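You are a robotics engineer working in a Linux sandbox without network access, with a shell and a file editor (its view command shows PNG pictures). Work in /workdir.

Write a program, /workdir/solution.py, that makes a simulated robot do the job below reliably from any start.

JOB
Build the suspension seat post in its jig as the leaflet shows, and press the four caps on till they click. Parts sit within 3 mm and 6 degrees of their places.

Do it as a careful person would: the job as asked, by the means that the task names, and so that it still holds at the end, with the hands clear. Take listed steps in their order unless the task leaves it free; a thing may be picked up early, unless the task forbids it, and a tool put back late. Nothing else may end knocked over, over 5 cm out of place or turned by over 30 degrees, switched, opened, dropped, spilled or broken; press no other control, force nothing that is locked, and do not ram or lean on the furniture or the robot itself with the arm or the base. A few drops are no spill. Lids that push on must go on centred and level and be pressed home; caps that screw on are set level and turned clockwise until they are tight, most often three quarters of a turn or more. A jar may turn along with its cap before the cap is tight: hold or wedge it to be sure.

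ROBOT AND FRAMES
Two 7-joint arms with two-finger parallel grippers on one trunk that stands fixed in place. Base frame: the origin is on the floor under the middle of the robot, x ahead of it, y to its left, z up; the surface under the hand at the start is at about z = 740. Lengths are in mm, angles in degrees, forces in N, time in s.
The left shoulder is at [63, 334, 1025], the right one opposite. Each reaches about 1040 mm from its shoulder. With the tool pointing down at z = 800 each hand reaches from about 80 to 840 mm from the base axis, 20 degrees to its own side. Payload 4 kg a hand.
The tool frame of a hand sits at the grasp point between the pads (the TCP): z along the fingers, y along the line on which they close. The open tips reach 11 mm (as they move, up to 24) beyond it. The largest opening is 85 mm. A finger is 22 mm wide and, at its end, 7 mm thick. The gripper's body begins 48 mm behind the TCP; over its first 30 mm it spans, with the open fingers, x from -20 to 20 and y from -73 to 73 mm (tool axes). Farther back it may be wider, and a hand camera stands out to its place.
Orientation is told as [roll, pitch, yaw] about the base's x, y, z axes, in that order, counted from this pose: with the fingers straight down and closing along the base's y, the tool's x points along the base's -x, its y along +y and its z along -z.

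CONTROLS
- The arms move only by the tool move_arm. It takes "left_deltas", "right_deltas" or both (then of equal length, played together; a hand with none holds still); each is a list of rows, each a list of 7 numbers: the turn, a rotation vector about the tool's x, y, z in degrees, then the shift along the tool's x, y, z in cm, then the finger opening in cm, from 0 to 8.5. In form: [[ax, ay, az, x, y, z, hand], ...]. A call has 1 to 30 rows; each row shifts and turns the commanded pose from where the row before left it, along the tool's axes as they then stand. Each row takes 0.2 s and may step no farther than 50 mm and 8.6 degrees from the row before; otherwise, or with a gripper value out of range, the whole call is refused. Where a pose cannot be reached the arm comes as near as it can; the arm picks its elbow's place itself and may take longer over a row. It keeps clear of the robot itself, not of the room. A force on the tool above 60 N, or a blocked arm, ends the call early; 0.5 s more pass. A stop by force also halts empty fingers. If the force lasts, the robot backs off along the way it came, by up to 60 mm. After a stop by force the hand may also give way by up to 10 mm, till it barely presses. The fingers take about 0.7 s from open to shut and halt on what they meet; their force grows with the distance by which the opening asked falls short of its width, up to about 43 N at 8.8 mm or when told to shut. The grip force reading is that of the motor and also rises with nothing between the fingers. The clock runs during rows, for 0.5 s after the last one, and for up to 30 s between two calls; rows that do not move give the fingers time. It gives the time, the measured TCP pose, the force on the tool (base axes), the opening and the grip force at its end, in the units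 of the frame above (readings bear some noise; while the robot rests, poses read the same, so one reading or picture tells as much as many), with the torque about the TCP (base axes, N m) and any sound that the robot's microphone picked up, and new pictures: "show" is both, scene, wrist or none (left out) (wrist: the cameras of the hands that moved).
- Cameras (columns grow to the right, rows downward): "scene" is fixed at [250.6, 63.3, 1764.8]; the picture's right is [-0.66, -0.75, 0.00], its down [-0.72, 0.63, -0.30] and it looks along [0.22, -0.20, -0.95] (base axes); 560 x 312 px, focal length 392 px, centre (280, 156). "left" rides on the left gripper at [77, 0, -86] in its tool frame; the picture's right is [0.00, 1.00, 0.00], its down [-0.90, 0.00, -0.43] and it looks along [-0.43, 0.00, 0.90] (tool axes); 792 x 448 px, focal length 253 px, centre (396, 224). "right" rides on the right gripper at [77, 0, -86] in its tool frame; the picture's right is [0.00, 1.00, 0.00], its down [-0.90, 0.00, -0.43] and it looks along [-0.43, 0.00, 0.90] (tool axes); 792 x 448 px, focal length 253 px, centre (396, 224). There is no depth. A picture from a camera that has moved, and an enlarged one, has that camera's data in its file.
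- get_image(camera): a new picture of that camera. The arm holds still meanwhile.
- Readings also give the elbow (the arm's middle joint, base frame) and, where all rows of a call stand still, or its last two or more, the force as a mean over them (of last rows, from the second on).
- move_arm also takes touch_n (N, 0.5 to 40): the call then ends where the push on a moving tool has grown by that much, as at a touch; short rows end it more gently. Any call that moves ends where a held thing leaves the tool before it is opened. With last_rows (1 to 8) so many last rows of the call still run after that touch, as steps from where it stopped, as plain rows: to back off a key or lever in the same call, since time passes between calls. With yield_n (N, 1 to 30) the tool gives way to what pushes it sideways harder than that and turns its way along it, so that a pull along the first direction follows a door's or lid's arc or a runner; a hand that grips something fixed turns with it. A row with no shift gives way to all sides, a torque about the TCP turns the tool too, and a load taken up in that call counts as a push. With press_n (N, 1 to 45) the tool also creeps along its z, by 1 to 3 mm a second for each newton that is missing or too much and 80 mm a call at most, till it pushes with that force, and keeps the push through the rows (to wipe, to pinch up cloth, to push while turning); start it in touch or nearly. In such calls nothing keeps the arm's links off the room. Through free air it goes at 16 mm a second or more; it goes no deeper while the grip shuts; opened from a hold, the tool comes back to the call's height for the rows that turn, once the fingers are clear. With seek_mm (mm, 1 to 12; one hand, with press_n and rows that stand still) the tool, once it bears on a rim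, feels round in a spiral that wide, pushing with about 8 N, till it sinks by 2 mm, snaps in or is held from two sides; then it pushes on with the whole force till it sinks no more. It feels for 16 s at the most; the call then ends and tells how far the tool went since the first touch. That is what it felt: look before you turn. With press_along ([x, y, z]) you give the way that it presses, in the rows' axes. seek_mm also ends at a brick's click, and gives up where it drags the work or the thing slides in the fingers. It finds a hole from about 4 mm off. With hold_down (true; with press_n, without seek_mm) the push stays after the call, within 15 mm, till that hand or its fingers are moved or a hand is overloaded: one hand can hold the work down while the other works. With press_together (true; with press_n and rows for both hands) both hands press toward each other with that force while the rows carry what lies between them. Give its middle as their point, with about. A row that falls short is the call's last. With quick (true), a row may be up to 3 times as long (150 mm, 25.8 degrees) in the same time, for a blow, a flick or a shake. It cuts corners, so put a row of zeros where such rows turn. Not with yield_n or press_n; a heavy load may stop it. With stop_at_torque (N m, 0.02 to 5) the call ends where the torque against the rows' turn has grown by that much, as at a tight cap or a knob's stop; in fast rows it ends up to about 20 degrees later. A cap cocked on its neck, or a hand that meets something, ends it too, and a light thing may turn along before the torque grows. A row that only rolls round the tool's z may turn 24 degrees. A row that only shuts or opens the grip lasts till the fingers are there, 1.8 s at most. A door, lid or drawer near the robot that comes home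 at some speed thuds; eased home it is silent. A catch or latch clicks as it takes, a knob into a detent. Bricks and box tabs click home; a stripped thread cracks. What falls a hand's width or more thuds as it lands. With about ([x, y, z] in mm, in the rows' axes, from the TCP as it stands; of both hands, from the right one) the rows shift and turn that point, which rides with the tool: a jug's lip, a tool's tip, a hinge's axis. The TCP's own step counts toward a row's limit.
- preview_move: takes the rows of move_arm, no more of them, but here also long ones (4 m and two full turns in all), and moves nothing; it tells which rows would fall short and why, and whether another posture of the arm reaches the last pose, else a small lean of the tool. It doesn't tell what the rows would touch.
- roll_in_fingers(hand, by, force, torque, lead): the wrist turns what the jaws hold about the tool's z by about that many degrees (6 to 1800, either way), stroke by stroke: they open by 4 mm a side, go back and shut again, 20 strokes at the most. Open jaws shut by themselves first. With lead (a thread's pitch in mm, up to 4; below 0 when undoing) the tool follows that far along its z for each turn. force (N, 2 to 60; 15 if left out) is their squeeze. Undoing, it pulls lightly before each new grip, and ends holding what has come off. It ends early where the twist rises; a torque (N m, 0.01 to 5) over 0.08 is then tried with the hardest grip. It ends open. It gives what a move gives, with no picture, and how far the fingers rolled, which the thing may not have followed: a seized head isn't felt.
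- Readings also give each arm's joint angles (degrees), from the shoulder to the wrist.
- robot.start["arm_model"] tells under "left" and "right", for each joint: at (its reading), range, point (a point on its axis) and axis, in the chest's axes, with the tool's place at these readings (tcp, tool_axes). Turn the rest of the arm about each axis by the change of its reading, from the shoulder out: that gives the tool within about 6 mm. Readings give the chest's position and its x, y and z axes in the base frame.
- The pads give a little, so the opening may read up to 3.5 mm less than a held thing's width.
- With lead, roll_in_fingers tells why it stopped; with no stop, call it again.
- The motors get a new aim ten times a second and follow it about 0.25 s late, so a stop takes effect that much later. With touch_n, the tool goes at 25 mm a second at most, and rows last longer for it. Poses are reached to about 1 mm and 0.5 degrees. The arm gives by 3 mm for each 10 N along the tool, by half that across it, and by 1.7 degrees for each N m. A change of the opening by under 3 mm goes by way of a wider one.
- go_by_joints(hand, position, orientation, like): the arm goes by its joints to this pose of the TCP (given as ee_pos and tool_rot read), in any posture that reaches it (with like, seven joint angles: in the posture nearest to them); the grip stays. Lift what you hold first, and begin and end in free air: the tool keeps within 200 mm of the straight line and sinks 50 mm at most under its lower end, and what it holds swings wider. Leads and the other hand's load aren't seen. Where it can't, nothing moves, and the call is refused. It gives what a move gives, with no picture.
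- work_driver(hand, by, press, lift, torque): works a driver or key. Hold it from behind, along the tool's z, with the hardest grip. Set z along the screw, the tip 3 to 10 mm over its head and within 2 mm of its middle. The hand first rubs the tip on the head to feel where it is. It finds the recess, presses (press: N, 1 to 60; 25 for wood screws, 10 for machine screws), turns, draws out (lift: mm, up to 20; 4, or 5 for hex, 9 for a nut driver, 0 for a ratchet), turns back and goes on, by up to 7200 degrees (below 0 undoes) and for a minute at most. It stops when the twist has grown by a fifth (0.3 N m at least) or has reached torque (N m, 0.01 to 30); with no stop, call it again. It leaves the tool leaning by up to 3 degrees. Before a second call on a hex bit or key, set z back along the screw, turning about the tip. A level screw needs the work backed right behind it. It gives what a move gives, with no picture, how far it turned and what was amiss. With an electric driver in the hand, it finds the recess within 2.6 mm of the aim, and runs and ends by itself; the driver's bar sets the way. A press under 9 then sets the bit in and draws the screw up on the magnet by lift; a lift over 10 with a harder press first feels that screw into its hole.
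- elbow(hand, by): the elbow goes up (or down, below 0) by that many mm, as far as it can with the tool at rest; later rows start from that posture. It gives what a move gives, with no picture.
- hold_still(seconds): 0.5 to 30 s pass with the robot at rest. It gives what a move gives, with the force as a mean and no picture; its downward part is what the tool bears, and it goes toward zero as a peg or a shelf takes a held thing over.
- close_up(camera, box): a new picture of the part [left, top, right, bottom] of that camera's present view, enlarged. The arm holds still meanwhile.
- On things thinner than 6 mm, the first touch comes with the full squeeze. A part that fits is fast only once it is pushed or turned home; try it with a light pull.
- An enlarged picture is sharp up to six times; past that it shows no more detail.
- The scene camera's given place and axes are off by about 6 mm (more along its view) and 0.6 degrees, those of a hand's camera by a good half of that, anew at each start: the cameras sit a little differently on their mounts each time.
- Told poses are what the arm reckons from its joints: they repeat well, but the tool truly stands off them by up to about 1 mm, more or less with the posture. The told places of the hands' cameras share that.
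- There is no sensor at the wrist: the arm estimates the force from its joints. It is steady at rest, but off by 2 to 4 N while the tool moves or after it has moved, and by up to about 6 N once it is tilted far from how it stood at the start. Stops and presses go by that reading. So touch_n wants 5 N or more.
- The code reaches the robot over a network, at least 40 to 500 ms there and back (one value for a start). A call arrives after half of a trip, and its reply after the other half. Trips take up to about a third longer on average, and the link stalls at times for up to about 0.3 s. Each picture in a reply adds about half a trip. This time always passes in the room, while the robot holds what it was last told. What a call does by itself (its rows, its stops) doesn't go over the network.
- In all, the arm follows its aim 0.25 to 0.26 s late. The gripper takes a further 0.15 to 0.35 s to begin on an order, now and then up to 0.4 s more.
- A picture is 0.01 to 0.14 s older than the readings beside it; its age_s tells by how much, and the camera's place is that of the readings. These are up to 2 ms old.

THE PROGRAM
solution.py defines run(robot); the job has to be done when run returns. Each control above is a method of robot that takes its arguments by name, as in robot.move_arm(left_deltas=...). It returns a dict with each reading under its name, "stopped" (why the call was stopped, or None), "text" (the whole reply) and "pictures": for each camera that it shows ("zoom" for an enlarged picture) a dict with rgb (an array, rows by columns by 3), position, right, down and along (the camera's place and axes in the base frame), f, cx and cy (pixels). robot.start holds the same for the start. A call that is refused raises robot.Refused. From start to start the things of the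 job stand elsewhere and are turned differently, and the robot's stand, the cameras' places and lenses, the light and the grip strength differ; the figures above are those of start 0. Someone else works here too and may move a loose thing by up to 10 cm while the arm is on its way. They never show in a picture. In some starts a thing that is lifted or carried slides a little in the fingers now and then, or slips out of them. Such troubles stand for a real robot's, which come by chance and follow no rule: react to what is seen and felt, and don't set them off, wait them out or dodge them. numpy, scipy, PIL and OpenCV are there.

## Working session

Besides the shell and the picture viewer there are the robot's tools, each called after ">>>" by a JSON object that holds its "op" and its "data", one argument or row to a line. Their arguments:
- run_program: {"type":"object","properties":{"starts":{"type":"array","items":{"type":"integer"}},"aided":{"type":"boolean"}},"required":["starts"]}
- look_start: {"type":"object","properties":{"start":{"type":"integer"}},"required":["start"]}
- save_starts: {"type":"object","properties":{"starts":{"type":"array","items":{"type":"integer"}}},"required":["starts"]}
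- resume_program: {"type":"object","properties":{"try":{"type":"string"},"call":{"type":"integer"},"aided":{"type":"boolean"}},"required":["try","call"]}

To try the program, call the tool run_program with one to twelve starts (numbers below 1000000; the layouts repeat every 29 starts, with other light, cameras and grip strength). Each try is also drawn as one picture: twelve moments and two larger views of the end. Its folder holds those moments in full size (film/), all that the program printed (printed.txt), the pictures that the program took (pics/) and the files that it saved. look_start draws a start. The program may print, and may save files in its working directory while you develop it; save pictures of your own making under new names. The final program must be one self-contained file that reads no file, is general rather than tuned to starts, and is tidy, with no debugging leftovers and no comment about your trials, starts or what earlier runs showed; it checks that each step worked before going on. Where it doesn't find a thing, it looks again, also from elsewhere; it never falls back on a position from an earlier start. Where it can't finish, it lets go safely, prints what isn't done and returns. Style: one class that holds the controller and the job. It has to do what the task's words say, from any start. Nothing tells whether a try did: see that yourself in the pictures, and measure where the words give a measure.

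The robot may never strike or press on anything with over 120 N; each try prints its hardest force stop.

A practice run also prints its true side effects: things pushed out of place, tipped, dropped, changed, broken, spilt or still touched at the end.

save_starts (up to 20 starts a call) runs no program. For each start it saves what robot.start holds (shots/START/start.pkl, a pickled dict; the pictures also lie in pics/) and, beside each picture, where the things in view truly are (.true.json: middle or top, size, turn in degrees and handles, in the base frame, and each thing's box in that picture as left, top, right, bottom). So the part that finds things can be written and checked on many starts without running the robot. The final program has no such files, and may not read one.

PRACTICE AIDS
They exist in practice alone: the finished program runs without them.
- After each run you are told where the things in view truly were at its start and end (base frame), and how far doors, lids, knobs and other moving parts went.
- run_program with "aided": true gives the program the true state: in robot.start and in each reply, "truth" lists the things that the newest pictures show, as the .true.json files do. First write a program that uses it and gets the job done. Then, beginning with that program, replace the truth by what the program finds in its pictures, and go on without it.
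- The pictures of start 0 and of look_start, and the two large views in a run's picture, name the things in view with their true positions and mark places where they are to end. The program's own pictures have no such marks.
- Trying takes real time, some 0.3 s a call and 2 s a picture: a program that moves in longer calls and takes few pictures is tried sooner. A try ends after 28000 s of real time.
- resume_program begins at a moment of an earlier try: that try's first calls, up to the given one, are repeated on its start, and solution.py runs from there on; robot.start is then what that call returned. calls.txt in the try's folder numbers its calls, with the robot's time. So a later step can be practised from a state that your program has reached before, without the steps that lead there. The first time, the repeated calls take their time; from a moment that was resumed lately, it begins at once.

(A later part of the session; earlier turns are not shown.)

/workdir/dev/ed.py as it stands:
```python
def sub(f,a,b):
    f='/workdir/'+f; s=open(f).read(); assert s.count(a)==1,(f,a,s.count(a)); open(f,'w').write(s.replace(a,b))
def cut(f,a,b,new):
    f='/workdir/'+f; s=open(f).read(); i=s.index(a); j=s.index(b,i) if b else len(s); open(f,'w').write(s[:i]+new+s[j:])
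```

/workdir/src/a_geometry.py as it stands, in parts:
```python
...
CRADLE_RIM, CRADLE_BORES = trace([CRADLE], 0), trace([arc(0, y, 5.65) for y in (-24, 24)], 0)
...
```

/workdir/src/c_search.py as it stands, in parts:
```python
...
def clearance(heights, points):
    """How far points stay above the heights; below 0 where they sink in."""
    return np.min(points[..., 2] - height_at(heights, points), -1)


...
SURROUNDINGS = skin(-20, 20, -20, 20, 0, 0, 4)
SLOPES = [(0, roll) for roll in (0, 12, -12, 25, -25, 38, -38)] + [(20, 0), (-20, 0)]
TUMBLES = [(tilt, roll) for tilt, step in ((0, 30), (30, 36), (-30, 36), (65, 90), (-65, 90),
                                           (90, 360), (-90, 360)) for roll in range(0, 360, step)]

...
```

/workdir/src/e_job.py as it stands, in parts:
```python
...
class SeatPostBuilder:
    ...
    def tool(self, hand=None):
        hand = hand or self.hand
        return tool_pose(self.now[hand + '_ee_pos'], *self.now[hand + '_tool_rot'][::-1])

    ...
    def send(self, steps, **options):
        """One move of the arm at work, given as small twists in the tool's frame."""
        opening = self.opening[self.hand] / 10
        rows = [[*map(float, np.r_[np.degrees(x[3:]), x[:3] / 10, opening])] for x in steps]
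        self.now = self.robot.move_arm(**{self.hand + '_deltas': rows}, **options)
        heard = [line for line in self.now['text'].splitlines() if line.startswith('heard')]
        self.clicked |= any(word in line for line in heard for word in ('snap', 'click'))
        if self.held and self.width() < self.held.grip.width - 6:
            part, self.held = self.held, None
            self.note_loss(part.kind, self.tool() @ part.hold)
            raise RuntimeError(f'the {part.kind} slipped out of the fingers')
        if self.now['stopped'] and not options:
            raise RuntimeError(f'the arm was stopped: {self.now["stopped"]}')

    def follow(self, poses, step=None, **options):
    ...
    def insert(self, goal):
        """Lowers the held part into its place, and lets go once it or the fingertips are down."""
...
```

```bash
cd /workdir && sed -n 95,259p src/d_motion.py
```

```text
            continue
        if axis:
            x, _, z = put(inv(tool), np.outer(np.arange(*axis[:2], .25), UP)).T
            pinched = np.sum((abs(x) < 10.5) & (z < tip - .5)) / 4
            if pinched < axis[2]:
                continue
            cost += 50 * max(0, 1 - pinched / axis[2] / 1.8)
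        grip.holds.append(inv(tool))
        grip.costs.append(cost)
    return grip


ANY_PITCH, OFFSETS = range(-180, 180, 6), (0, 2.5, -2.5, 5, -5, 8, -8)
# A part is fitted with the first of its grips; the others serve to turn it over.
GRIPS = [pinch('pin', 10, (0, 0, 32), [0], (7, 4, 1, -2), ANY_PITCH, OFFSETS, axis=(10, 47, 7)),
         pinch('cap', 18, (0, 0, 6.3), [0], (3.6, 2, .5, -1), ANY_PITCH, OFFSETS,
               axis=(.5, 10.8, 4)),
         pinch('damper', 38, (0, 0, 12.2), [0], (4, 0, -4), ANY_PITCH, OFFSETS, axis=(3, 22, 8)),
         pinch('link', 20, (0, 0, 2.5), (90, -90), (1.7, .5), offsets=OFFSETS),
         pinch('post', 27.2, (0, 85, 12.5), [90], [8]),
         pinch('cradle', 39, (-7.5, -18, 18), (90, -90), (7, 2), range(-180, 180, 20)),
         pinch('cradle', 71.6, (0, 0, 12.5), (0, 180), (4, 0, -3), ANY_PITCH),
         pinch('cradle', 25, (-10, 0, 12.5), (0, 180), (8, 0, -6), ANY_PITCH, (0, 8, -8), roll=90)]
GRIPS = {kind: [grip for grip in GRIPS if grip.kind == kind] for kind in NEEDED}
OPEN_BY, RELEASE_BY = (13, 7), 8

# The tilts with which a part may be left on the board between two grips.
RESTING_TILTS = dict(pin=(0, 96), cap=(0, 90, 180), damper=(0, 90), link=[0], post=[],
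                     cradle=(0, 90, 180))

# The leaflet's steps: each part's place in the jig's frame.
LINK_PLACES = [((RECESSES[i] + RECESSES[i + 2]) / 2, 25) for i in (0, 1)]
STEPS = [('pin', pose((*at, -7))) for at in RECESSES]
STEPS += [('link', pose((*at, 0), yaw)) for at, yaw in LINK_PLACES]
STEPS += [('post', pose((-14.8, 31.7, 5))), ('cradle', pose((14.8, -31.7, 5), 90)),
          ('damper', pose((0, 0, 5)))]
STEPS += [('link', pose((*at, 30), yaw)) for at, yaw in LINK_PLACES]
STEPS += [('cap', pose((*at, 36))) for at in RECESSES]


@cache
def finger_cloud(width, opening):
    """Points on the fingers as they close from an opening to a width."""
    return np.vstack([skin(*box, 3.7) if box[1] < 12 else skin(*box, 6)
                      for size in (width, opening) for box in finger_boxes(size)])


def spins(kind):
    """The turns about its own axis that leave a part as it was."""
    step = 15 if kind in ROUND else 180 if kind == 'link' else 360
    return np.array([pose(yaw=yaw) for yaw in range(0, 360, step)])


def tidied(kind, T):
    """The same place of a part, told with a round part's y level and a two-faced one's z up."""
    if kind in ('damper', 'link') and T[2, 2] < 0:
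        T = T @ pose(UP * SHAPES[kind].height, tilt=180)
    if kind not in ROUND:
        return T
    tilt = lean(T) if 4 < lean(T) < 176 else round(lean(T) / 180) * 180
    return resting(kind, middle(kind, T), np.degrees(np.arctan2(T[1, 2], T[0, 2])), tilt)


def make_room(bodies):
    """Height maps of the solids: plain, widened in steps for the fingers, and for the hand."""
    heights = height_map(bodies)
    return Record(fingers=[heights] + [widen(heights, by) for by in (2, 4, 8)],
                  hand=widen(heights, 8) + 8)


def awkwardness(hand, tools):
    """Costs of tool poses by their lean and by the joints, there and higher up."""
    spare = np.minimum(joints(hand, tools)[1], joints(hand, raised(tools, 70))[1])
    slant, roll = 180 - lean(tools), np.degrees(np.arcsin(np.minimum(abs(tools[:, 2, 1]), 1)))
    cost = .5 * slant + roll + 1.2 * np.maximum(0, 18 - spare)
    return np.where((spare > 0) & (slant < 58) & (roll < 32), cost, np.inf)


def tightness(room, tool, width, opening):
    """The cost of a tool pose by how little room the fingers have; infinite where it collides."""
    cloud = finger_cloud(width, width + opening)
    if shortfall(room.hand, tool, HAND_SKIN) < 0:
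        for heights, cost in zip(room.fingers[::-1], (0, 5, 20, 60)):
            if shortfall(heights, tool, cloud) < -.3:
                return cost
    return np.inf


def best_release(hand, width, hold, goals, room, come_from, may_drop):
    """Cost and tool pose of the best way to leave a held part at one of some poses."""
    tools = goals @ inv(hold)
    cost = awkwardness(hand, tools) + .04 * abs(joints(hand, tools)[0][6] - come_from)
    best = np.inf, None
    for i in np.argsort(cost)[:40]:
        if cost[i] >= best[0]:
            break
        drop = 0
        if may_drop:
            cloud = finger_cloud(width, width + RELEASE_BY)
            drop = max(0, shortfall(room.fingers[0], tools[i], cloud) + 1)
        tool = raised(tools[i], drop)
        total = cost[i] + 8 * drop + tightness(room, tool, width, RELEASE_BY)
        if total < best[0] and drop < 6:
            best = total, tool
    return best


def free_spots(jig, heights, near, radius):
    """Level places on the board that are empty and stay so, the nearest first."""
    x, y = np.meshgrid(np.arange(BOARD[0] + 45, BOARD[1] - 40, 23.),
                       np.arange(BOARD[2] + 45, BOARD[3] - 40, 23.))
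    spots = put(jig, np.c_[x.ravel(), y.ravel(), np.full(x.size, BOARD_Z - JIG_Z)])
    heights = height_map(solids('post', jig @ dict(STEPS)['post']), heights)
    spots = spots[height_at(widen(heights, radius), spots) < BOARD_Z + 1]
    chosen = []
    for spot in spots[np.argsort(norm(spots - near, axis=1))]:
        if all(norm(spot - other) > 45 for other in chosen):
            chosen.append(spot)
    return chosen[:10]


def rests(hand, kind, tilt, spots, room):
    """Poses in which a part may be left on the spots so that it is easy to take up again."""
    if not tilt:
        return [pose(spot, yaw) for spot in spots for yaw in range(0, 360, 30)]
    height = -np.vstack(solids(kind, resting(kind, (0, 0, 0), 0, tilt)))[:, 2].min()
    goals, width = [], max(grip.width for grip in GRIPS[kind])
    for spot, yaw, side in product(spots, range(0, 360, 30), (1, -1)):
        again = tool_pose(spot + UP * 15, yaw, 45 * side) @ pose(-UP * 24)
        if awkwardness(hand, again[None]) < 42 and tightness(room, again, width, 13) < 10:
            goals.append(resting(kind, spot + UP * height, yaw + 90 - 90 * side, tilt))
    return goals


def plan_pick(hand, part, grip, goals, room, last_joint, failed, may_drop):
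    """The cheapest pair of a grip on a part and a release at one of the goals, or None."""
    poses, costs, goals = np.array(grip.holds), np.array(grip.costs), np.reshape(goals, (-1, 4, 4))
    steep = np.max(-goals[:, 2, :3] @ poses[:, 2, :3].T, 0, initial=-1)
    usable = steep > np.cos(np.radians(58 if may_drop else 26))
    poses, costs = poses[usable], costs[usable]
    tools = (part.pose @ spins(part.kind))[:, None] @ inv(poses)
    tools, which = tools.reshape(-1, 4, 4), np.tile(np.arange(len(poses)), len(tools))
    if not len(tools):
        return None
    turn = joints(hand, tools)[0][6]
    cost = costs[which] + awkwardness(hand, tools) + .04 * abs(turn - last_joint)
    for tool in failed:
        near = norm(tools[:, :3, 3] - tool[:3, 3], axis=1) < 20
        cost += 45 * near * (np.sum(tools[:, :3, :3] * tool[:3, :3], (1, 2)) > 2.7)
    best, releases = Record(cost=np.inf), {}
    for i in np.argsort(cost)[:1500]:
        if cost[i] >= best.cost:
            break
        total, opening = min((cost[i] + 2 * (OPEN_BY[0] - by)
                              + tightness(room, tools[i], grip.width, by), by) for by in OPEN_BY)
        if total < best.cost:
            hold = poses[which[i]]
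            if which[i] not in releases:
                releases[which[i]] = best_release(hand, grip.width, hold, goals, room, turn[i],
                                                  may_drop)
            extra, release = releases[which[i]]
            if total + extra < best.cost:
                best = Record(cost=total + extra, hand=hand, grip=grip, tool=tools[i], hold=hold,
                              opening=opening, release=release, rest=may_drop)
    return best if best.cost < np.inf else None
```

```bash
cd /workdir && sed -n 1,327p src/a_geometry.py
```

```text
"""Builds the suspension seat post in its jig with two arms.

Poses are 4 x 4 matrices in the base frame; lengths are in mm, angles in degrees.
The jig's frame has its origin on the plate, amid the four recesses, and y toward the rest.
"""
from functools import cache
from itertools import product
from types import SimpleNamespace as Record

import cv2
import numpy as np
from numpy.linalg import inv, norm
from scipy.optimize import least_squares
from scipy.spatial.transform import Rotation

# ---------------------------------------------------------------- poses

UP = np.array([0., 0., 1.])
DOWNWARD = np.diag([-1., 1., -1., 1.])


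def pose(at=(0, 0, 0), yaw=0, tilt=0, roll=0):
    turn = np.radians([yaw, tilt, roll])
    (a, b, c), (d, e, f) = np.cos(turn), np.sin(turn)
    return np.array([[a * b, a * e * f - d * c, a * e * c + d * f, at[0]],
                     [d * b, d * e * f + a * c, d * e * c - a * f, at[1]],
                     [-e, b * f, b * c, at[2]], [0, 0, 0, 1]])


def tool_pose(at, yaw=0, tilt=0, roll=0):
    """A tool that points down; a tilt above 0 raises the camera's side."""
    return pose(at, yaw, tilt, roll) @ DOWNWARD


def angles(T):
    """Yaw, tilt and roll of a pose."""
    return np.degrees([np.arctan2(T[1, 0], T[0, 0]), -np.arcsin(np.clip(T[2, 0], -1, 1)),
                       np.arctan2(T[2, 1], T[2, 2])])


def twist(x):
    T = pose(x[:3])
    T[:3, :3] = cv2.Rodrigues(np.array(x[3:], float))[0]
    return T


def untwist(T):
    return np.r_[T[:3, 3], Rotation.from_matrix(T[:3, :3]).as_rotvec()]


def apart(A, B):
    """Distance and angle between two poses."""
    x = untwist(inv(A) @ B)
    return norm(x[:3]), np.degrees(norm(x[3:]))


def put(T, points):
    return np.asarray(points) @ T[:3, :3].T + T[:3, 3]


def raised(T, by):
    return pose(UP * by) @ T


def lean(T):
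    """Angle between a pose's z axis and the vertical."""
    return np.degrees(np.arccos(np.clip(T[..., 2, 2], -1, 1)))


def wrap(angle):
    return (angle + 180) % 360 - 180


# ---------------------------------------------------------------- shapes

def arc(x, y, radius, start=0, end=360):
    t = np.radians(np.linspace(start, end, abs(end - start) // 12 + 2))
    return np.c_[x + radius * np.cos(t), y + radius * np.sin(t)]


def frame(x0, x1, y0, y1):
    return np.array([[x0, y0], [x1, y0], [x1, y1], [x0, y1], [x0, y0]], float)


def prism(outline, z0, z1):
    return np.vstack([np.c_[outline, np.full(len(outline), z)] for z in (z0, z1)])


def column(outline, z0, z1, step=3):
    """A prism with points all over its side."""
    ring = trace([np.vstack([outline, outline[:1]])], 0, step)[:, :2]
    return np.vstack([np.c_[ring, np.full(len(ring), z)]
                      for z in np.linspace(z0, z1, int((z1 - z0) / step / 2) + 2)])


def block(x0, x1, y0, y1, z0, z1):
    return prism(frame(x0, x1, y0, y1)[:4], z0, z1)


def skin(x0, x1, y0, y1, z0, z1, step):
    """Points all over the faces of a box."""
    ticks = [np.linspace(a, b, int(abs(b - a) / step) + 2)
             for a, b in ((x0, x1), (y0, y1), (z0, z1))]
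    grid = np.stack(np.meshgrid(*ticks), -1).reshape(-1, 3)
    return grid[((grid == [x0, y0, z0]) | (grid == [x1, y1, z1])).any(1)]


def trace(lines, z, step=1.5):
    """Edge samples (point, direction) along level lines."""
    out = []
    for line in map(np.asarray, lines):
        s = np.r_[0, np.cumsum(norm(np.diff(line, axis=0), axis=1))]
        t = np.linspace(0, s[-1], int(s[-1] / step) + 2)
        q = np.c_[np.interp(t, s, line[:, 0]), np.interp(t, s, line[:, 1]), np.full(len(t), z)]
        out.append(np.c_[(q[1:] + q[:-1]) / 2, np.diff(q, axis=0) / t[1]])
    return np.vstack(out)


def carry(T, edges):
    return np.c_[put(T, edges[:, :3]), edges[:, 3:] @ T[:3, :3].T]


def section(outline):
    """A map of what lies well within an outline."""
    inside = cv2.fillPoly(np.zeros((440, 440), np.uint8), [np.int32(outline * 4 + 220)], 1)
    return cv2.erode(inside, np.ones((3, 3)))


def within(inside, x, y):
    column, row = np.clip(np.array([x, y]) * 4 + 220.5, 0, 439).astype(int)
    return inside[row, column] > 0


def sight_lines(edges, eye):
    """Points (x, y, z) on the ways from edge samples to the eye."""
    ray = eye - edges[:, :3]
    ray /= norm(ray, axis=1)[:, None]
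    return edges.T[:3, :, None] + ray.T[:, :, None] * 1.235 ** np.arange(20)


def turned(*profile):
    """The outline (radius, height, 1 at a crease) of a round part and its section."""
    profile = np.array(profile, float)
    half = profile[:, :2]
    return dict(profile=profile, section=section(np.vstack([half, half[::-1] * [-1, 1]])))


# The work board and what is fixed on it, in the jig's frame.
RECESSES = np.array([[-38.8, 31.7], [9.2, 31.7], [-9.2, -31.7], [38.8, -31.7]])
PLATE = (-60, 60, -67.8, 247.2)
JIG_Z, BOARD_Z, TABLE_Z = 766, 752, 740
BOARD = (-100, 220, -338, 382)
RACK = (40, 205, -248, -158)
TABLE = (-147, 520, -680, 720)
WOOD = [(-15, 15, -78, -68), (-15, 15, 247, 257), (-70, -60, 70, 110), (60, 70, 70, 110),
        (110, 190, -83, -43), (115, 185, 22, 42), (130, 170, 212, 232),
        (38, 208, -226, -220), (38, 208, -186, -180)]
HOLDERS = np.array([(x, y, -5) for x in (-65, -10) for y in (-133, -188)])
FENCES = [put(pose(at, yaw), block(10, 13, -13, 13, -9, 0))
          for at in HOLDERS for yaw in range(0, 360, 90)]
SLABS = [block(*BOARD, -26, -14), block(*PLATE, -14, 0)]
FIXTURES = [block(*at, -14, -5) for at in WOOD] + [block(-36, 6, 211, 229, 0, 18)]
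RIMS = [np.linspace(slab[i], slab[i // 4 * 4 + (i + 1) % 4], 30)
        for slab in SLABS + [block(*TABLE, -26, -26)] for i in range(8)]
RIMS += [prism(arc(*at, 9.75), 0, 0) for at in RECESSES]

SEAT = np.vstack([arc(-24, 0, 11.8, 90, 270), [[-.9, -11.8], [-.9, -18.3]],
                  arc(14.8, -31.7, 19.7, 137, 43), [[30.7, -18.3], [30.7, -9.8]],
                  arc(24, 0, 11.8, -55, 48)])
BORES = [arc(-24, 0, 5.65), arc(24, 0, 5.65)]
LINK = np.vstack([arc(0, 35, 10, 0, 180), arc(0, -35, 10, 180, 360), [[10, 35]]])
LINK_FOOT = trace([LINK, arc(0, 35, 5.6)[::-1], arc(0, -35, 5.6)[::-1]], 0)
POST_HEAD = np.vstack([[[-13.4, 28.6], [-13.4, 11.8]], SEAT, arc(24, 0, 11.8, 48, 90),
                       [[13.4, 11.8], [13.4, 28.6]]])
CRADLE = np.vstack([arc(28.3, 23.3, 3.5, 0, 90), arc(-28.3, 23.3, 3.5, 90, 180),
                    [[-31.8, 8.8]], SEAT[4:], [[31.8, 23.3]]]) @ [[0, 1], [-1, 0]]
CRADLE_RIM, CRADLE_BORES = trace([CRADLE], 0), trace([arc(0, y, 5.65) for y in (-24, 24)], 0)
CRADLE_SLOT = trace([frame(-22.2, -15.2, -30, 30)], 25)
CRADLE_UPRIGHT = np.array([[0, 0, z, 0, 0, 1] for z in np.arange(1, 25, 1.5)])
CRADLE_BOLT = carry(pose((-31.7, 0, 12.5), tilt=90), trace([arc(0, 0, 5.4)], 0))
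LEAFLET = pose(tilt=-60)

# height; edges or profile as seen; convex solids; attitudes (tilt, step of yaw) in which it rests
SHAPES = dict(
    pin=Record(
        height=50.8, **turned((0, 0, 0), (7.6, 0, 1), (9, 1, 0), (9, 6.8, 1), (5, 6.8, 1),
                              (5, 47.5, 0), (3, 50.8, 1), (0, 50.8, 0)),
        solids=[column(arc(0, 0, 9), 0, 6.8, 1), column(arc(0, 0, 5), 6.8, 50, 1.5)],
        span=26, likely=.3, attitudes=[(0, 360), (96, 9)],
        leanings=[(110, 12), (78, 12), (57, 15), (22, 24), (11, 40)]),
    cap=Record(
        height=12.6, **turned((0, 9, 0), (5.2, 9, 0), (5.2, 1.2, 0), (6.3, 0, 1), (9, 0, 1),
                              (9, 10.8, 0), (7.5, 12.6, 0), (0, 12.6, 0)),
        solids=[column(arc(0, 0, 9), 0, 12.6, 1)],
        span=12, likely=.42, attitudes=[(0, 360), (90, 15), (180, 360)],
        leanings=[(45, 30), (135, 30)]),
    damper=Record(
        height=24.5, **turned((0, 0, 0), (16.5, 0, 1), (19, 2.6, 1), (19, 21.9, 1),
                              (16.5, 24.5, 1), (0, 24.5, 0)),
        solids=[np.vstack([column(arc(0, 0, 16.5), 0, 24.5), column(arc(0, 0, 19), 2.6, 21.9, 2)])],
        span=22, likely=.33, attitudes=[(0, 360), (90, 15)], leanings=[(25, 24), (58, 24)]),
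    link=Record(
        height=5, edges=trace([LINK, arc(0, 35, 5.6), arc(0, -35, 5.6)], 5),
        solids=[column(LINK, 0, 5, .8)], span=32, likely=.5, attitudes=[(0, 4)], leanings=[]),
    post=Record(
        height=25, edges=trace([POST_HEAD] + BORES, 25),
        solids=[column(POST_HEAD, 0, 25, 2),
                put(pose((0, 0, 12.5), roll=-90), column(arc(0, 0, 13.6), 28, 250, 4))],
        span=36, likely=.52, attitudes=[(0, 4)], leanings=[]),
    cradle=Record(
        height=25, solids=[column(CRADLE, 0, 25, 2), column(arc(-27, 0, 5), 7, 18)],
        section=section(CRADLE), span=34, likely=.52, attitudes=[(0, 5)], leanings=[]),
    jig=Record(
        height=0, edges=np.vstack([trace([arc(*at, 9.75) for at in RECESSES], 0),
                                   trace([frame(*PLATE)], 0, 3)])),
    board=Record(
        height=0, edges=np.vstack([trace([frame(*BOARD)], -14, 6), trace([frame(*PLATE)], 0, 6),
                                   trace([frame(*at) for at in WOOD], -5, 6),
                                   trace([frame(-13, 13, -13, 13) + at[:2] for at in HOLDERS],
                                         -5, 6)])),
    leaflet=Record(
        height=0, edges=carry(LEAFLET, trace([frame(0, 305, -210, 210)[[1, 0, 3, 2]]], 3, 5)),
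        solids=[put(LEAFLET, block(s, s + 13, -210, 210, 0, 4)) for s in range(0, 305, 13)]))

NEEDED = dict(link=4, damper=1, post=1, cradle=1, pin=4, cap=4)
ROUND = ('pin', 'cap', 'damper')


def solids(kind, T):
    return [put(T, solid) for solid in SHAPES[kind].solids]


def middle(kind, T):
    return put(T, UP * SHAPES[kind].height / 2)


def resting(kind, at, yaw, tilt, roll=0):
    """A thing's pose with its middle at a point."""
    return pose(at, yaw, tilt, roll) @ pose(-UP * SHAPES[kind].height / 2)


def round_edges(shape, eye, step=1.3):
    """Outline and creases of a round part that show from a point given in its own frame."""
    r, z, crease = shape.profile.T
    nr, nz = np.diff(z), -np.diff(r)
    far, toward = np.hypot(*eye[:2]) + 1e-9, np.arctan2(eye[1], eye[0])
    out = []
    for i in range(1, len(r) - 1):
        t = np.linspace(0, 2 * np.pi, int(6.3 * r[i] / step), endpoint=False)
        a, b = [nr[k] * (far * np.cos(t - toward) - r[i]) + nz[k] * (eye[2] - z[i]) > 0
                for k in (i - 1, i)]
        t = t[(a ^ b) | (a & b & bool(crease[i]))]
        c, s = np.cos(t), np.sin(t)
        out.append(np.array([r[i] * c, r[i] * s, z[i] + 0 * c, -s, c, 0 * c]).T)
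    for i in np.flatnonzero(nr > 0):
        graze = (r[i] - nz[i] * (eye[2] - z[i]) / nr[i]) / far
        length = np.hypot(nr[i], nz[i])
        if abs(graze) < 1 and length > step:
            u = np.arange(step / 2, length, step)[:, None]
            for t in toward + np.arccos(graze) * np.array([1, -1]):
                way = np.array([-nz[i] * np.cos(t), -nz[i] * np.sin(t), nr[i]]) / length
                foot = [r[i] * np.cos(t), r[i] * np.sin(t), z[i]]
                out.append(np.hstack([foot + u * way, way + 0 * u]))
    edges = np.vstack(out)
    x, y, z = sight_lines(edges, eye)
    return edges[~within(shape.section, np.hypot(x, y), z).any(1)]


def cradle_edges(eye, walls):
    """The cradle's edges that show from a point in its own frame, with its walls' or without."""
    face = np.vstack([CRADLE_RIM, CRADLE_BORES])
    out = [face] if eye[2] < 0 else [face + [0, 0, 25, 0, 0, 0], CRADLE_SLOT] * bool(eye[2] > 25)
    if not walls and out:
        return np.vstack(out)
    out += [CRADLE_RIM + [0, 0, z, 0, 0, 0] for z in [0] * bool(eye[2] >= 0) + [25] * bool(eye[2] <= 25)]
    way = np.diff(CRADLE, axis=0)
    facing = (way[:, ::-1] * [1, -1] * (eye[:2] - CRADLE[:-1])).sum(1) > 0
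    heading = np.degrees(np.arctan2(way[:, 1], way[:, 0]))
    sharp = abs(wrap(heading - np.roll(heading, 1))) > 30
    corners = CRADLE[:-1][(facing ^ np.roll(facing, 1)) | facing & sharp]
    edges = np.vstack(out + [CRADLE_BOLT] + [CRADLE_UPRIGHT + [*at, 0, 0, 0, 0] for at in corners])
    x, y, z = sight_lines(edges, eye)
    return edges[~(within(SHAPES['cradle'].section, x, y) & (z > 0) & (z < 25)).any(1)]


def seen_edges(kind, T, view):
    shape, eye = SHAPES[kind], put(inv(T), view.camera[:3, 3])
    if kind == 'cradle':
        edges = cradle_edges(eye, abs(T[2, 2]) < .8)
    else:
        edges = round_edges(shape, eye) if kind in ROUND else shape.edges
    if kind == 'link':
        sight = eye - LINK_FOOT[:, :3]
        edges = np.vstack([edges, LINK_FOOT[np.cross(sight, LINK_FOOT[:, 3:])[:, 2] > 0]])
    if kind == 'post':
        toward = np.arctan2(eye[2] - 12.5, eye[0])
        graze = np.arccos(min(1, 13.6 / np.hypot(eye[2] - 12.5, eye[0])))
        edges = np.vstack([edges] + [
            trace([[[13.6 * np.cos(t), 32], [13.6 * np.cos(t), 245]]], 12.5 + 13.6 * np.sin(t), 4)
            for t in (toward - graze, toward + graze)])
    edges = carry(T, edges)
    if kind in NEEDED:
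        pixels, depth = project(view, edges[:, :3])
        cells = np.round(pixels * depth.mean() / view.f / 1.2) @ [1, 1e5]
        edges = edges[np.sort(np.unique(cells, return_index=True)[1])]
    return edges


def finger_reach(width):
    """How far the fingertips stand out beyond the TCP."""
    return np.interp(width, [20, 40, 60, 85], [23.9, 22.2, 18.5, 10.8])


def finger_boxes(width):
    """Pads, finger backs and knuckles in the tool's frame."""
    tip, w = finger_reach(width), width / 2
    half = [(11, w, w + 7, tip - 38, tip), (11, w + 7, w + 14, tip - 46, tip - 6),
            (14, w + 7, w + 22, tip - 60, tip - 30), (18, w, w + 31, tip - 70, tip - 44)]
    return [(-x, x, side * y0, side * y1, z0, z1) for x, y0, y1, z0, z1 in half for side in (1, -1)]


# Palm, body, camera, cable box and wrist in the tool's frame.
HAND_BOXES = [(-20, 20, -45, 45, -60, -48), (-20, 20, -70, 70, -95, -60),
              (-38, 38, -38, 38, -130, -92), (38, 95, -22, 22, -115, -83),
              (-55, -28, -22, 22, -125, -83), (-45, 85, -48, 48, -185, -125),
              (-48, 48, -48, 48, -350, -185)]
HAND_SKIN = np.vstack([skin(*box, 13) for box in HAND_BOXES])
```

```bash
cd /workdir && awk 'length>100{print FILENAME": "FNR": "$0}' src/*.py; cat dev/mk.sh; cat dev/debug.py; cat src/b_vision.py; sed -n 1,95p src/d_motion.py
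```

```text
src/a_geometry.py: 275:     out += [CRADLE_RIM + [0, 0, z, 0, 0, 0] for z in [0] * bool(eye[2] >= 0) + [25] * bool(eye[2] <= 25)]
src/b_vision.py: 117:     best = np.arange(len(points)), np.argmax(clear * here ** .25 * np.exp(-(t[1:-1] / span) ** 2), 1)
src/c_search.py: 134:             doubt = .16 - .05 * len(views) if free else .1 * (hangs or clearance(ground, points) < -3)
src/e_job.py: 532:         """Frees the hand; after a mishap at the jig, checks that step and the pins that stand free."""
cd /workdir; if [ "$1" = clean ]; then cat src/[a-z]_*.py > solution.py; else cat src/[a-z]_*.py dev/debug.py | sed "s/^_DROP=0/_DROP=${1:-0}/" > solution.py; fi; python -m py_compile solution.py && wc -l solution.py


# ======== development only ========
import pickle as _pk, time as _time, traceback as _tb
_K={'pivot pin':'pin','pin cap':'cap','rubber damper':'damper','red link':'link','seat post':'post','saddle cradle':'cradle'}
_B=SeatPostBuilder; _LOG=open('log.txt','w'); _V=[]; _TR=[None]
def _l(*a): print(*a,file=_LOG,flush=True)
def _f(T): return '%s %s'%(T[:3,3].round(1),angles(T).round(1))
def _err(kind,T):
    if not _TR[0] or T is None: return ''
    c=put(T,{'post':[0,115.5,12.5],'cradle':[-6.5,0,12.5]}.get(kind,UP*SHAPES[kind].height/2))
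    L=[(norm(c-t['centre']),t) for t in _TR[0] if _K.get(t['name'])==kind]
    if not L: return 'notruth'
    d,t=min(L,key=lambda r:r[0]); return 'ERR %s tilt %.0f/%s'%((c-t['centre']-[0,0,.5]).round(1),lean(T),t['tilt'])
class _R:
    def __init__(s,r): s.r=r; s.start=r.start; s.Refused=r.Refused
    def __getattr__(s,n):
        def f(**k):
            out=getattr(s.r,n)(**k)
            if n=='close_up': _TR[0]=out.get('truth'); s.pic=out['pictures']['zoom']
            if n=='move_arm':
                h='left' if 'left_deltas' in k else 'right'; o={a:b for a,b in k.items() if 'deltas' not in a and a!='press_along'}
                ex=[l for l in out['text'].split('\n') if l and not l.startswith(('left_','right_','time','chest','stopped','left joints','right joints'))]
                ex=[l for l in ex if l.strip() and 'truth' not in l[:8]]
                if o or out['stopped'] or any(l.startswith('heard') for l in ex): _l('     mv',out['time'],o,out[h+'_ee_pos'],'F',out[h+'_contact_force'],'w',out[h+'_gripper_width'],(out['stopped'] or '')[:60],str(ex)[:200] if ex else '')
            return out
        return f
def _wrap(name,after):
    g=getattr(_B,name)
    def f(self,*a,**k):
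        t=_time.process_time()
        try: r=g(self,*a,**k)
        except RuntimeError as e:
            _l('  !!',name,self.now['time'],e); raise
        after(self,r,*a,**k); return r
    setattr(_B,name,f)
def _pic(s,v,at,span):
    p={k:x for k,x in s.robot.pic.items() if k!='rgb'}; p['jpg']=cv2.imencode('.png',v.rgb)[1]
    v.n=len(_V); _V.append(dict(pic=p,camera=v.camera.copy(),tool=v.tool,hand=v.hand,width=s.width(),at=np.array(at),truth=_TR[0],time=s.now['time'],fits=[],built=set(s.built),jig=dict(s.jig)))
_wrap('picture',_pic)
_wrap('calibrate',lambda s,r,v:_l('cal',s.hand,s.now['time'],_f(s.jig[s.hand])))
_wrap('take_stock',lambda s,r,v,*a:_l('stock',s.now['time'],'pic',len(_V),' '.join('%s%d%s/%d'%(p.kind,p.score*100,str(middle(p.kind,p.pose).round().astype(int).tolist()).replace(' ',''),lean(p.pose)) for p in s.loose)))
_wrap('plan',lambda s,r,p,*a:_l('  plan',p.kind,_f(p.pose),'->',r and '%s w%.0f cost %.0f rest %s pick %s put %s'%(r.hand,r.grip.width,r.cost,r.rest,angles(r.tool@DOWNWARD).round(),angles(r.release@DOWNWARD).round())))
def _ins(s,r,p,g): _l('  inspect' if r else '  REFUTED',p.kind,'pic',len(_V)-1,'%.2f'%_S[0],_f(p.pose),_err(p.kind,p.pose)); _V[-1]['fits'].append((p.kind,p.pose))
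_wrap('inspect',_ins)
_wrap('take',lambda s,r,p,pl:_l('  took',s.now['time'],s.width(),_f(s.held.hold)))
_wrap('confirm',lambda s,r,st,**k:_l('DONE' if r else 'NOT','step',st,STEPS[st][0],s.now['time'],'click' if s.clicked else '','pic',len(_V)-1,'%.2f'%_S[1],_err(STEPS[st][0],s.frame()@STEPS[st][1]),'cpu %.0f'%_time.process_time()))
for _n in ('set_down','put_back','press_cap','search_near','search_fallen'): _wrap(_n,lambda s,r,*a,_n=_n,**k:_l('  '+_n,s.now['time'],r))
for _n in ('reach','choose','insert','advance','recover'): _wrap(_n,lambda *a,**k:0)
_S=[0,0]; _bf=best_fit; _lh=locate_held; _rf=refine
def best_fit(*a): r=_bf(*a); _S[0]=r[0]; return r
def refine(*a,**k): r=_rf(*a,**k); _S[1]=r[0]; return r
def locate_held(v,kind,hold,g):
    r=_lh(v,kind,hold,g); c=UP*SHAPES[kind].height/2
    _l('  held',kind,'pic',v.n,'%.2f'%agreement(v,kind,v.tool@r),'shift',(put(r,c)-put(hold,c)).round(1),'turn',np.degrees(untwist(r@inv(hold))[3:]).round(1),_err(kind,v.tool@r),'prior',_err(kind,v.tool@hold))
    _V[v.n]['fits']+=[(kind,v.tool@r)]; _V[v.n]['hold']=hold; return r
_fs=find_stray; _SEEN=[]
def find_stray(views,kind,seeds,ground,fitted):
    t=_time.process_time(); r=_fs(views,kind,seeds,ground,fitted); _S[0]=r[0]
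    if r[0]>.38: _l('  stray',kind,'pics',[v.n for v in views],'%.2f'%r[0],r[1] is not None and _f(r[1]),_err(kind,r[1]),'cpu %.0f'%(_time.process_time()-t))
    for v in views: _V[v.n]['camera']=v.camera.copy(); _V[v.n]['fits']+=[(kind,r[1])]*int(r[0]>.45)
    _V[views[0].n].setdefault('stray',[]).append((kind,np.array(seeds),r[0])); return r
_DROP=0
if _DROP:
    import random as _rn
    _ins0=_B.insert; _done=set()
    def _drop(self,goal):
        step=min(set(range(len(STEPS)))-self.built)
        if step in _done or _rn.random()>(1 if step==7 else _DROP): return _ins0(self,goal)
        _done.add(step); held=self.held
        near=_rn.choice([4,10,20,30,50]); at=goal[:3,3]
        g=pose(at+[_rn.uniform(-near,near),_rn.uniform(-near,near),0],_rn.uniform(-near,near)*.5)@pose(-at)@goal
        outline=np.vstack(solids(held.kind,g))
        clear=np.max(height_at(widen(height_map(self.obstacles()),14),outline)-outline[:,2])
        self.travel(raised(g@inv(held.hold),clear+17))
        _l('FORCED DROP step',step,held.kind,near)
        self.held=None; self.set_fingers(self.width()+12); self.send(np.zeros((3,6))); self.follow([raised(self.tool(),40)]); self.held=held; self.set_fingers(0)
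    _B.insert=_drop
def run(robot):
    np.set_printoptions(suppress=True,linewidth=200)
    try: _B(_R(robot)).run()
    except Exception: _l(_tb.format_exc()); print(_tb.format_exc()[-700:])
    _pk.dump(_V,open('views.pkl','wb'))


# ---------------------------------------------------------------- pictures

def told_camera(picture):
    T = np.eye(4)
    T[:3] = np.transpose([picture[key] for key in ('right', 'down', 'along', 'position')])
    return T


def gradients(rgb):
    """The colour gradient's tensor (xx, xy, yy), without soft shadows, and its level in noise."""
    smooth = cv2.GaussianBlur(np.sqrt(rgb.astype(np.float32) + 4), (0, 0), 1)
    gx, gy = cv2.Sobel(smooth, -1, 1, 0) / 8, cv2.Sobel(smooth, -1, 0, 1) / 8
    tensor = np.dstack([(gx * gx).sum(2), (gx * gy).sum(2), (gy * gy).sum(2)])
    slope = np.sqrt(tensor[..., 0] + tensor[..., 2]) + 1e-6
    sharp = cv2.morphologyEx(slope, cv2.MORPH_TOPHAT, np.ones((5, 5))) / slope
    return tensor * np.minimum(1.5 * sharp, 1)[..., None] ** 2, 6 * max(np.median(slope), .02) ** 2


def edge_power(tensor, noise, nx, ny):
    """Strength of the edge across a direction, and how clear it is, from 0 to 1."""
    xx, xy, yy = np.moveaxis(tensor, -1, 0)
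    power = np.maximum(xx * nx * nx + 2 * xy * nx * ny + yy * ny * ny, 0)
    share = power / (xx + yy + 1e-9)
    return np.sqrt(power), share * share * share * power / (power + noise)


def make_view(picture, camera, depth, hidden=()):
    """A picture made ready for things about that far away; the hidden solids are masked."""
    rgb = np.asarray(picture['rgb'], np.uint8)
    view = Record(rgb=rgb, camera=camera, f=picture['f'], size=np.array(rgb.shape[1::-1]),
                  centre=np.array([picture['cx'], picture['cy']]) - .5)
    view.blind = cover(view, hidden, 2)
    view.tensor, view.noise = gradients(rgb)
    view.tensor[view.blind] = 0
    view.shrink = min(1., depth / view.f / .55)
    small = cv2.resize(rgb, None, fx=view.shrink, fy=view.shrink, interpolation=cv2.INTER_AREA)
    tensor, noise = gradients(small)
    tensor[cv2.resize(np.uint8(view.blind), small.shape[1::-1]) > 0] = 0
    ways = np.arange(8) * np.pi / 8
    view.clear = []
    for nx, ny in np.float32([np.cos(ways), np.sin(ways)]).T:
        clear = cv2.dilate(edge_power(tensor, 3 * noise, nx, ny)[1], np.ones((3, 3)))
        view.clear.append(cv2.GaussianBlur(clear, (0, 0), .8))
    hue, colour, light = cv2.split(cv2.cvtColor(cv2.blur(rgb, (3, 3)), cv2.COLOR_RGB2HSV))
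    view.red = ((hue < 8) | (hue > 171)) & (colour > 90) & (light > 40)
    view.yellow = (hue > 15) & (hue < 30) & (colour > 150) & (light > 50)
    view.grey = (colour < 90) | (light < 45)
    return view


def without(view, mask):
    """The view with more of its pixels hidden."""
    small = cv2.resize(np.uint8(mask), view.clear[0].shape[::-1]) == 0
    return Record(**{**vars(view), 'blind': view.blind | mask, 'clear': view.clear * small,
                     'tensor': view.tensor * ~mask[..., None]})


def project(view, points):
    """Pixels and depths of points."""
    q = (np.asarray(points) - view.camera[:3, 3]) @ view.camera[:3, :3]
    depth = np.maximum(q[..., 2:], 1)
    return view.centre + view.f * q[..., :2] / depth, depth[..., 0]


def on_level(view, pixels, z):
    """Where the rays through pixels meet a level plane."""
    q = (np.asarray(pixels, float) - view.centre) / view.f
    ray = q @ view.camera[:3, :2].T + view.camera[:3, 2]
    return view.camera[:3, 3] + ray * (z - view.camera[2, 3]) / np.minimum(ray[..., 2:], -1e-3)


def cover(view, bodies, rim=0):
    """The pixels that convex solids take up, with a rim."""
    mask = np.zeros(view.rgb.shape[:2], np.uint8)
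    for body in bodies:
        pixels, depth = project(view, body)
        if (depth > 1).sum() > 2:
            pixels = np.clip(pixels[depth > 1], -2e4, 2e4)
            cv2.fillConvexPoly(mask, cv2.convexHull(np.int32(pixels + .5)), 1)
    return cv2.dilate(mask, np.ones((2 * rim + 1, 2 * rim + 1))) > 0


def outlines(view, parts):
    """The pixels on the edges of parts, given as pairs of kind and pose."""
    mask = np.zeros(view.rgb.shape[:2], np.uint8)
    for kind, T in parts:
        pixels, depth = project(view, seen_edges(kind, T, view)[:, :3])
        for pixel in np.int32(pixels + .5).tolist():
            cv2.circle(mask, pixel, round(1.1 * view.f / depth.mean()), 1, -1)
    return mask > 0


def flatten(view, edges):
    """Pixels, normals and depths of edge samples, and which of them the picture shows."""
    pixels, depth = project(view, edges[:, :3])
    way = project(view, edges[:, :3] + .1 * edges[:, 3:])[0] - pixels
    inside = ((pixels > 3) & (pixels < view.size - 4)).all(1)
    inside[inside] = ~view.blind[tuple(np.int32(pixels[inside, ::-1] + .5).T)]
    return pixels, way[:, ::-1] * [1, -1] / (norm(way, axis=1)[:, None] + 1e-9), depth, inside


def observe(view, edges, reach):
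    """For the samples in view: point, way in which it shifts the edge, offset found, weight."""
    pixels, normal, depth, inside = flatten(view, edges)
    points, pixels, normal, depth = edges[inside, :3], pixels[inside], normal[inside], depth[inside]
    if not len(points):
        return points, points, depth, depth
    span = max(2, reach * view.f / depth.mean())
    t = np.arange(-int(span) - 1, int(span) + 2)
    line = np.float32(pixels[:, None] + normal[:, None] * t[:, None])
    tensor = cv2.remap(view.tensor, line[..., 0], line[..., 1], cv2.INTER_LINEAR)
    power, clear = edge_power(tensor, view.noise, normal[:, :1], normal[:, 1:])
    before, here, after = power[:, :-2], power[:, 1:-1], power[:, 2:]
    clear = clear[:, 1:-1] * (here >= before) * (here > after)
    best = np.arange(len(points)), np.argmax(clear * here ** .25 * np.exp(-(t[1:-1] / span) ** 2), 1)
    between = (before - after)[best] / (2 * (before - 2 * here + after)[best] - 1e-9)
    offset = (t[best[1] + 1] + np.clip(between, -.5, .5)) * depth / view.f
    way = np.c_[normal, -(normal * (pixels - view.centre)).sum(1) / view.f] @ view.camera[:3, :3].T
    return points, way, offset, clear[best]


def agreement(view, kind, T):
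    """How well a picture shows a thing at a pose, from 0 to 1."""
    edges = seen_edges(kind, T, view)
    slack = max(.5, 1.2 * project(view, T[:3, 3])[1] / view.f)
    _, _, offset, weight = observe(view, edges, slack)
    least = .7 if kind in ROUND + ('link', 'cradle') else .35
    score = np.sum(weight * np.exp(-(offset / slack) ** 2)) / max(len(offset), least * len(edges))
    if kind not in NEEDED or not score:
        return score
    colour = {'link': view.red, 'damper': view.yellow}.get(kind, view.grey)
    area = cover(view, solids(kind, T)) & ~view.blind
    return score * min(1, colour[area].sum() / (.6 * area.sum() + 1))


def refine(views, kind, T, slack, reaches=(2.5, 1.2, .6), axes=np.eye(4)):
    """Draws a pose onto the edges in the pictures and returns its score and itself.

    slack tells how far it may be off along and about the three axes.
    """
    slack = np.r_[slack[:3], np.radians(slack[3:])]
    first, change, pivot = T, np.zeros(6), axes.copy()
    pivot[:3, 3] = middle(kind, T)
    for reach in reaches:
        points, way, offset, weight = map(np.concatenate, zip(
            *[observe(view, seen_edges(kind, T, view), reach) for view in views]))
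        way = way @ pivot[:3, :3]
        A = np.c_[way, np.cross(put(inv(pivot), points) - change[:3], way)]
        step = np.zeros(6)
        for _ in range(4):
            w = 4 * weight / (1 + (3 * (offset - A @ step) / reach) ** 2)
            step = np.linalg.solve(A.T @ (A * w[:, None]) + np.diag(slack ** -2.),
                                   A.T @ (w * offset) - change / slack ** 2)
        change += step
        T = pivot @ twist(change) @ inv(pivot) @ first
    return np.mean([agreement(view, kind, T) for view in views]), T


def slide(view, kind, T, radius):
    """Shifts a pose on its level, by up to radius, to where its outline fits best."""
    edges = seen_edges(kind, T, view)
    edges = edges[::len(edges) // 70 + 1]
    pixels, normal, _, _ = flatten(view, edges)
    centre = middle(kind, T)
    origin, depth = project(view, centre)
    r = int(min(radius * view.f / depth * view.shrink, 250)) + 1
    total = np.zeros((2 * r + 1, 2 * r + 1), np.float32)
    rows, columns = view.clear[0].shape
    ways = np.int32(np.round(np.arctan2(normal[:, 1], normal[:, 0]) * 8 / np.pi)) % 8
    for (u, v), way in zip(np.int32(np.floor((pixels + .5) * view.shrink)).tolist(), ways):
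        u0, u1, v0, v1 = max(u - r, 0), min(u + r + 1, columns), max(v - r, 0), min(v + r + 1, rows)
        if u0 < u1 and v0 < v1:
            total[v0 - v + r:v1 - v + r, u0 - u + r:u1 - u + r] += view.clear[way][v0:v1, u0:u1]
    _, best, _, at = cv2.minMaxLoc(total)
    found = on_level(view, origin + (np.array(at) - r) / view.shrink, centre[2])
    return best / len(edges), pose(found - centre) @ T


def locate_jig(view, rough):
    """Score and pose of the jig in one picture, up to 30 mm and 4 degrees from a rough pose."""
    trials = [slide(view, 'jig', rough @ pose(yaw=yaw), 30) for yaw in np.arange(-4, 5)]
    T = max(trials, key=lambda trial: trial[0])[1]
    return refine([view], 'jig', T, (4, 4, 8, 1, 1, 2), (4, 3, 2, 1, .6))


def calibrate(sightings, mount, jig):
    """The camera's true place on the hand and the jig's, from pairs of view and jig pose."""
    samples = []
    for view, T in sightings:
        points, way, offset, weight = observe(view, seen_edges('jig', T, view), .8)
        way = way @ view.camera[:3, :3]
        offset += np.sum(way * put(inv(view.camera), points), 1)
        samples.append((view.tool, put(inv(T), points), way, offset, np.sqrt(weight)))
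    level = pose((*jig[:2, 3], JIG_Z), angles(jig)[0])

    def errors(x):
        out = [x * [.6, .6, .6, 400, 400, 400, 0, 0, 50, 5000, 5000, 0]]
        for tool, points, way, offset, weight in samples:
            seen = put(inv(tool @ mount @ twist(x[:6])) @ level @ twist(x[6:]), points)
            out.append(weight * (np.sum(seen * way, 1) - offset))
        return np.concatenate(out)

    x = least_squares(errors, np.zeros(12), x_scale='jac').x
    return mount @ twist(x[:6]), level @ twist(x[6:])


def register(view, jig):
    """Shifts a far view's camera so that the board lies in it where it is known to be."""
    T = refine([view], 'board', jig, (3, 3, 1, .2, .2, .6), (6, 4, 2, 1))[1]
    view.camera = jig @ inv(T) @ view.camera


def locate_held(view, kind, hold, grip):
    """The pose, in the tool's frame, of a part that may have slid between the pads."""
    firm, T = refine([view], kind, view.tool @ hold, (.6, .3, .12, .15, .15, .3), (1.5, .7),
                     view.tool)
    pivot, fits = put(hold, grip.at), [(0, T)]
    tilts, slack = ([0], .2) if kind == 'cap' else ((0, 12, -12), 4)
    for x, z, tilt in product(range(-12, 13, 4), range(-12, 13, 4), tilts):
        if firm > .72 or np.hypot(x, z) > 15:
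            continue
        start = view.tool @ pose(pivot + [x, 0, z], 0, tilt) @ pose(-pivot) @ hold
        score, slid = refine([view], kind, start, (2, .5, 2, .7, slack, .7), (3, 1.5, .7),
                             view.tool)
        shift, turn = apart(view.tool @ hold, slid)
        fits.append((score - .004 * shift - .002 * turn, slid))
    score, slid = max(fits, key=lambda fit: fit[0])
    return inv(view.tool) @ (slid if score > max(.3, 1.4 * firm) else T)


# ---------------------------------------------------------------- the arms

SIDE = dict(left=-1, right=1)
SHOULDER = {hand: np.array([63., -334 * side, 1025]) for hand, side in SIDE.items()}
PARKING = {hand: tool_pose((280, -590 * side, 1020), -170 * side) for hand, side in SIDE.items()}
UPPER_ARM, FOREARM, HAND = 421, 314, 309
TRUNK = [block(-200, 110, -334, 334, TABLE_Z, 1100)]
TRUNK += [prism(arc(*at[:2], 85), TABLE_Z, 1100) for at in SHOULDER.values()]


def joints(hand, T):
    """Joint angles for tool poses with the elbow up, and how far they stay from their limits."""
    x, y, z = np.moveaxis(T[..., :3, 3] - HAND * T[..., :3, 2] - SHOULDER[hand], -1, 0)
    out, swing = np.hypot(x, y), np.arctan2(y, x)
    bend = (out ** 2 + z ** 2 - UPPER_ARM ** 2 - FOREARM ** 2) / (2 * UPPER_ARM * FOREARM)
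    bend = np.arccos(np.clip(bend, -1, 1))
    lift = np.arctan2(out, z) - np.arctan2(np.sin(bend), UPPER_ARM / FOREARM + np.cos(bend))
    forearm = Rotation.from_euler('ZY', np.stack([swing, lift + bend], -1)).as_matrix()
    M = np.swapaxes(forearm, -1, -2) @ T[..., :3, :3]
    roll, spin = np.arctan2(M[..., 1, 2], M[..., 0, 2]), np.arctan2(M[..., 2, 1], -M[..., 2, 0])
    q = np.degrees([swing * SIDE[hand], lift, 0 * lift, bend, -roll * SIDE[hand],
                    np.arccos(np.clip(M[..., 2, 2], -1, 1)), np.pi - spin * SIDE[hand]])
    q[6] = wrap(q[6])
    spare = [q[3] - 14, 143 - q[3], 115 - abs(q[4]), q[5] - 14, 114 - q[5], 168 - abs(q[6])]
    return q, np.min(spare, 0)


def to_polar(hand, T, last_joint):
    """A tool pose round the shoulder; the yaw is counted as the last joint has to turn."""
    x, y = T[:2, 3] - SHOULDER[hand][:2]
    swing = np.degrees(np.arctan2(y, x))
    yaw, tilt, roll = angles(T @ DOWNWARD)
    about = swing + SIDE[hand] * (last_joint + 180)
    return np.array([np.hypot(x, y), swing, T[2, 3], about + wrap(yaw - about), tilt, roll])


def from_polar(hand, p):
    x, y, _ = put(pose(SHOULDER[hand], p[1]), [p[0], 0, 0])
    return tool_pose((x, y, p[2]), *p[3:])


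def eased(p):
    """The nearest polar pose that is upright and well within reach."""
    about = p[1] + np.sign(p[3] - p[1]) * np.clip(abs(p[3] - p[1]), 20, 340)
    far = np.sqrt(708 ** 2 - (max(p[2], 880) + HAND - 1025) ** 2)
    return np.array([np.clip(p[0], 275, far), p[1], p[2], about, 0, 0])


def shortfall(heights, T, cloud):
    """By how much a tool pose has to rise till its points are above the heights."""
    return -clearance(heights, put(T, cloud))


def route(hand, start, end, heights, cloud):
    """Poses from above one polar pose to above another, at a height that clears everything."""
    direct = abs(end[3] - start[3]) < 35 and abs(end[1] - start[1]) < 15
    stops = [start, end] if direct else [start, eased(start), eased(end), end]
    steps = [start]
    for a, b in zip(stops, stops[1:]):
        way = np.hypot(b[0] - a[0], np.radians(b[1] - a[1]) * max(a[0], b[0]))
        count = int(np.ceil(max(way / 32, norm(b[3:] - a[3:]) / 7.5) - .01))
        steps += list(np.linspace(a, b, count + 1)[1:])
    level = max(p[2] + shortfall(heights, from_polar(hand, p), cloud) for p in steps)
    return [from_polar(hand, np.r_[p[:2], max(z, level), p[3:]])
            for p, z in zip(steps, np.linspace(start[2], end[2], len(steps)))]


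def subdivide(start, poses, step):
    """Poses so close together that each is one row."""
    path = []
    for a, b in zip([start] + poses, poses):
        x = untwist(inv(a) @ b)
        count = int(max(norm(x[:3]) / step, np.degrees(norm(x[3:])) / 8.2)) + 1
        path += [a @ twist(x * k / count) for k in range(1, count + 1)]
    return path


# ---------------------------------------------------------------- grips

def pinch(kind, width, at, yaws, depths, pitches=(0,), offsets=(0,), roll=0, axis=None):
    """A family of grips round a point of a part: its poses in the tool's frame, and their costs.

    depths tell how far the tips may pass that point, and offsets how far the pads may be beside
    it. A round part's axis tells which stretch of it can be pinched and how much of it has to be.
    """
    grip, tip = Record(kind=kind, width=width, at=at, holds=[], costs=[]), finger_reach(width)
    body = np.vstack(SHAPES[kind].solids)
    for yaw, pitch, offset, depth in product(yaws, pitches, offsets, depths):
        tool = pose(at, roll=roll) @ tool_pose(0 * UP, yaw, pitch) @ pose((offset, 0, depth - tip))
        cost = 1.5 * abs(offset) + 2 * (depths[0] - depth)
        x, y, z = put(inv(tool), body).T
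        if np.any((abs(x) < 12.5) & (z < tip + 2) & (abs(y) > width / 2 + .5)):
            continue
```

```bash
cd /workdir && cp -r src /tmp/src_016 && cat > /tmp/e1.py <<'EOF'
import sys; sys.path.insert(0,'dev')
from ed import *
sub('src/a_geometry.py',"""    out += [CRADLE_RIM + [0, 0, z, 0, 0, 0] for z in [0] * bool(eye[2] >= 0) + [25] * bool(eye[2] <= 25)]
""","""    levels = [0] * bool(eye[2] >= 0) + [25] * bool(eye[2] <= 25)
    out += [CRADLE_RIM + [0, 0, z, 0, 0, 0] for z in levels]
""")
sub('src/b_vision.py',"""    best = np.arange(len(points)), np.argmax(clear * here ** .25 * np.exp(-(t[1:-1] / span) ** 2), 1)
""","""    nearness = np.exp(-(t[1:-1] / span) ** 2)
    best = np.arange(len(points)), np.argmax(clear * here ** .25 * nearness, 1)
""")
sub('src/c_search.py',"""            doubt = .16 - .05 * len(views) if free else .1 * (hangs or clearance(ground, points) < -3)
""","""            sinks = clearance(ground, points) < -3
            doubt = .16 - .05 * len(views) if free else .1 * (hangs or sinks)
""")
sub('src/c_search.py',"""SLOPES = [(0, roll) for roll in (0, 12, -12, 25, -25, 38, -38)] + [(20, 0), (-20, 0)]
""","""SLOPES = [(0, roll) for roll in (0, 12, -12, 25, -25, 38, -38)]
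SLOPES += [(tilt, 0) for tilt in (20, -20, 45, -45)]
""")
sub('src/e_job.py','''"""Frees the hand; after a mishap at the jig, checks that step and the pins that stand free."""''','''"""Frees the hand; after a mishap at the jig, checks that step and the pins standing free."""''')
sub('src/e_job.py',"""        if self.now['stopped'] and not options:
            raise""","""        if self.now['stopped'] and not options:
            self.hints.append(self.tool()[:3, 3])
            raise""")
EOF
python /tmp/e1.py; awk 'length>100{print FILENAME": "FNR": "$0}' src/*.py; sh dev/mk.sh; grep -n "^_DROP" solution.py; python -c "
for s in range(100,130): print(s, s%29, end=' | ')"
```

```text
src/e_job.py: 533:         """Frees the hand; after a mishap at the jig, checks that step and the pins standing free."""
1716 solution.py
1696:_DROP=0
100 13 | 101 14 | 102 15 | 103 16 | 104 17 | 105 18 | 106 19 | 107 20 | 108 21 | 109 22 | 110 23 | 111 24 | 112 25 | 113 26 | 114 27 | 115 28 | 116 0 | 117 1 | 118 2 | 119 3 | 120 4 | 121 5 | 122 6 | 123 7 | 124 8 | 125 9 | 126 10 | 127 11 | 128 12 | 129 13 | 
```

```bash
cd /workdir && python - <<'EOF'
import sys; sys.path.insert(0,'dev')
from ed import *
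sub('src/e_job.py','''"""Frees the hand; after a mishap at the jig, checks that step and the pins standing free."""''','''"""Frees the hand; after a mishap at the jig, checks that step and the bare pins."""''')
EOF
sh dev/mk.sh
```

```text
1716 solution.py
```

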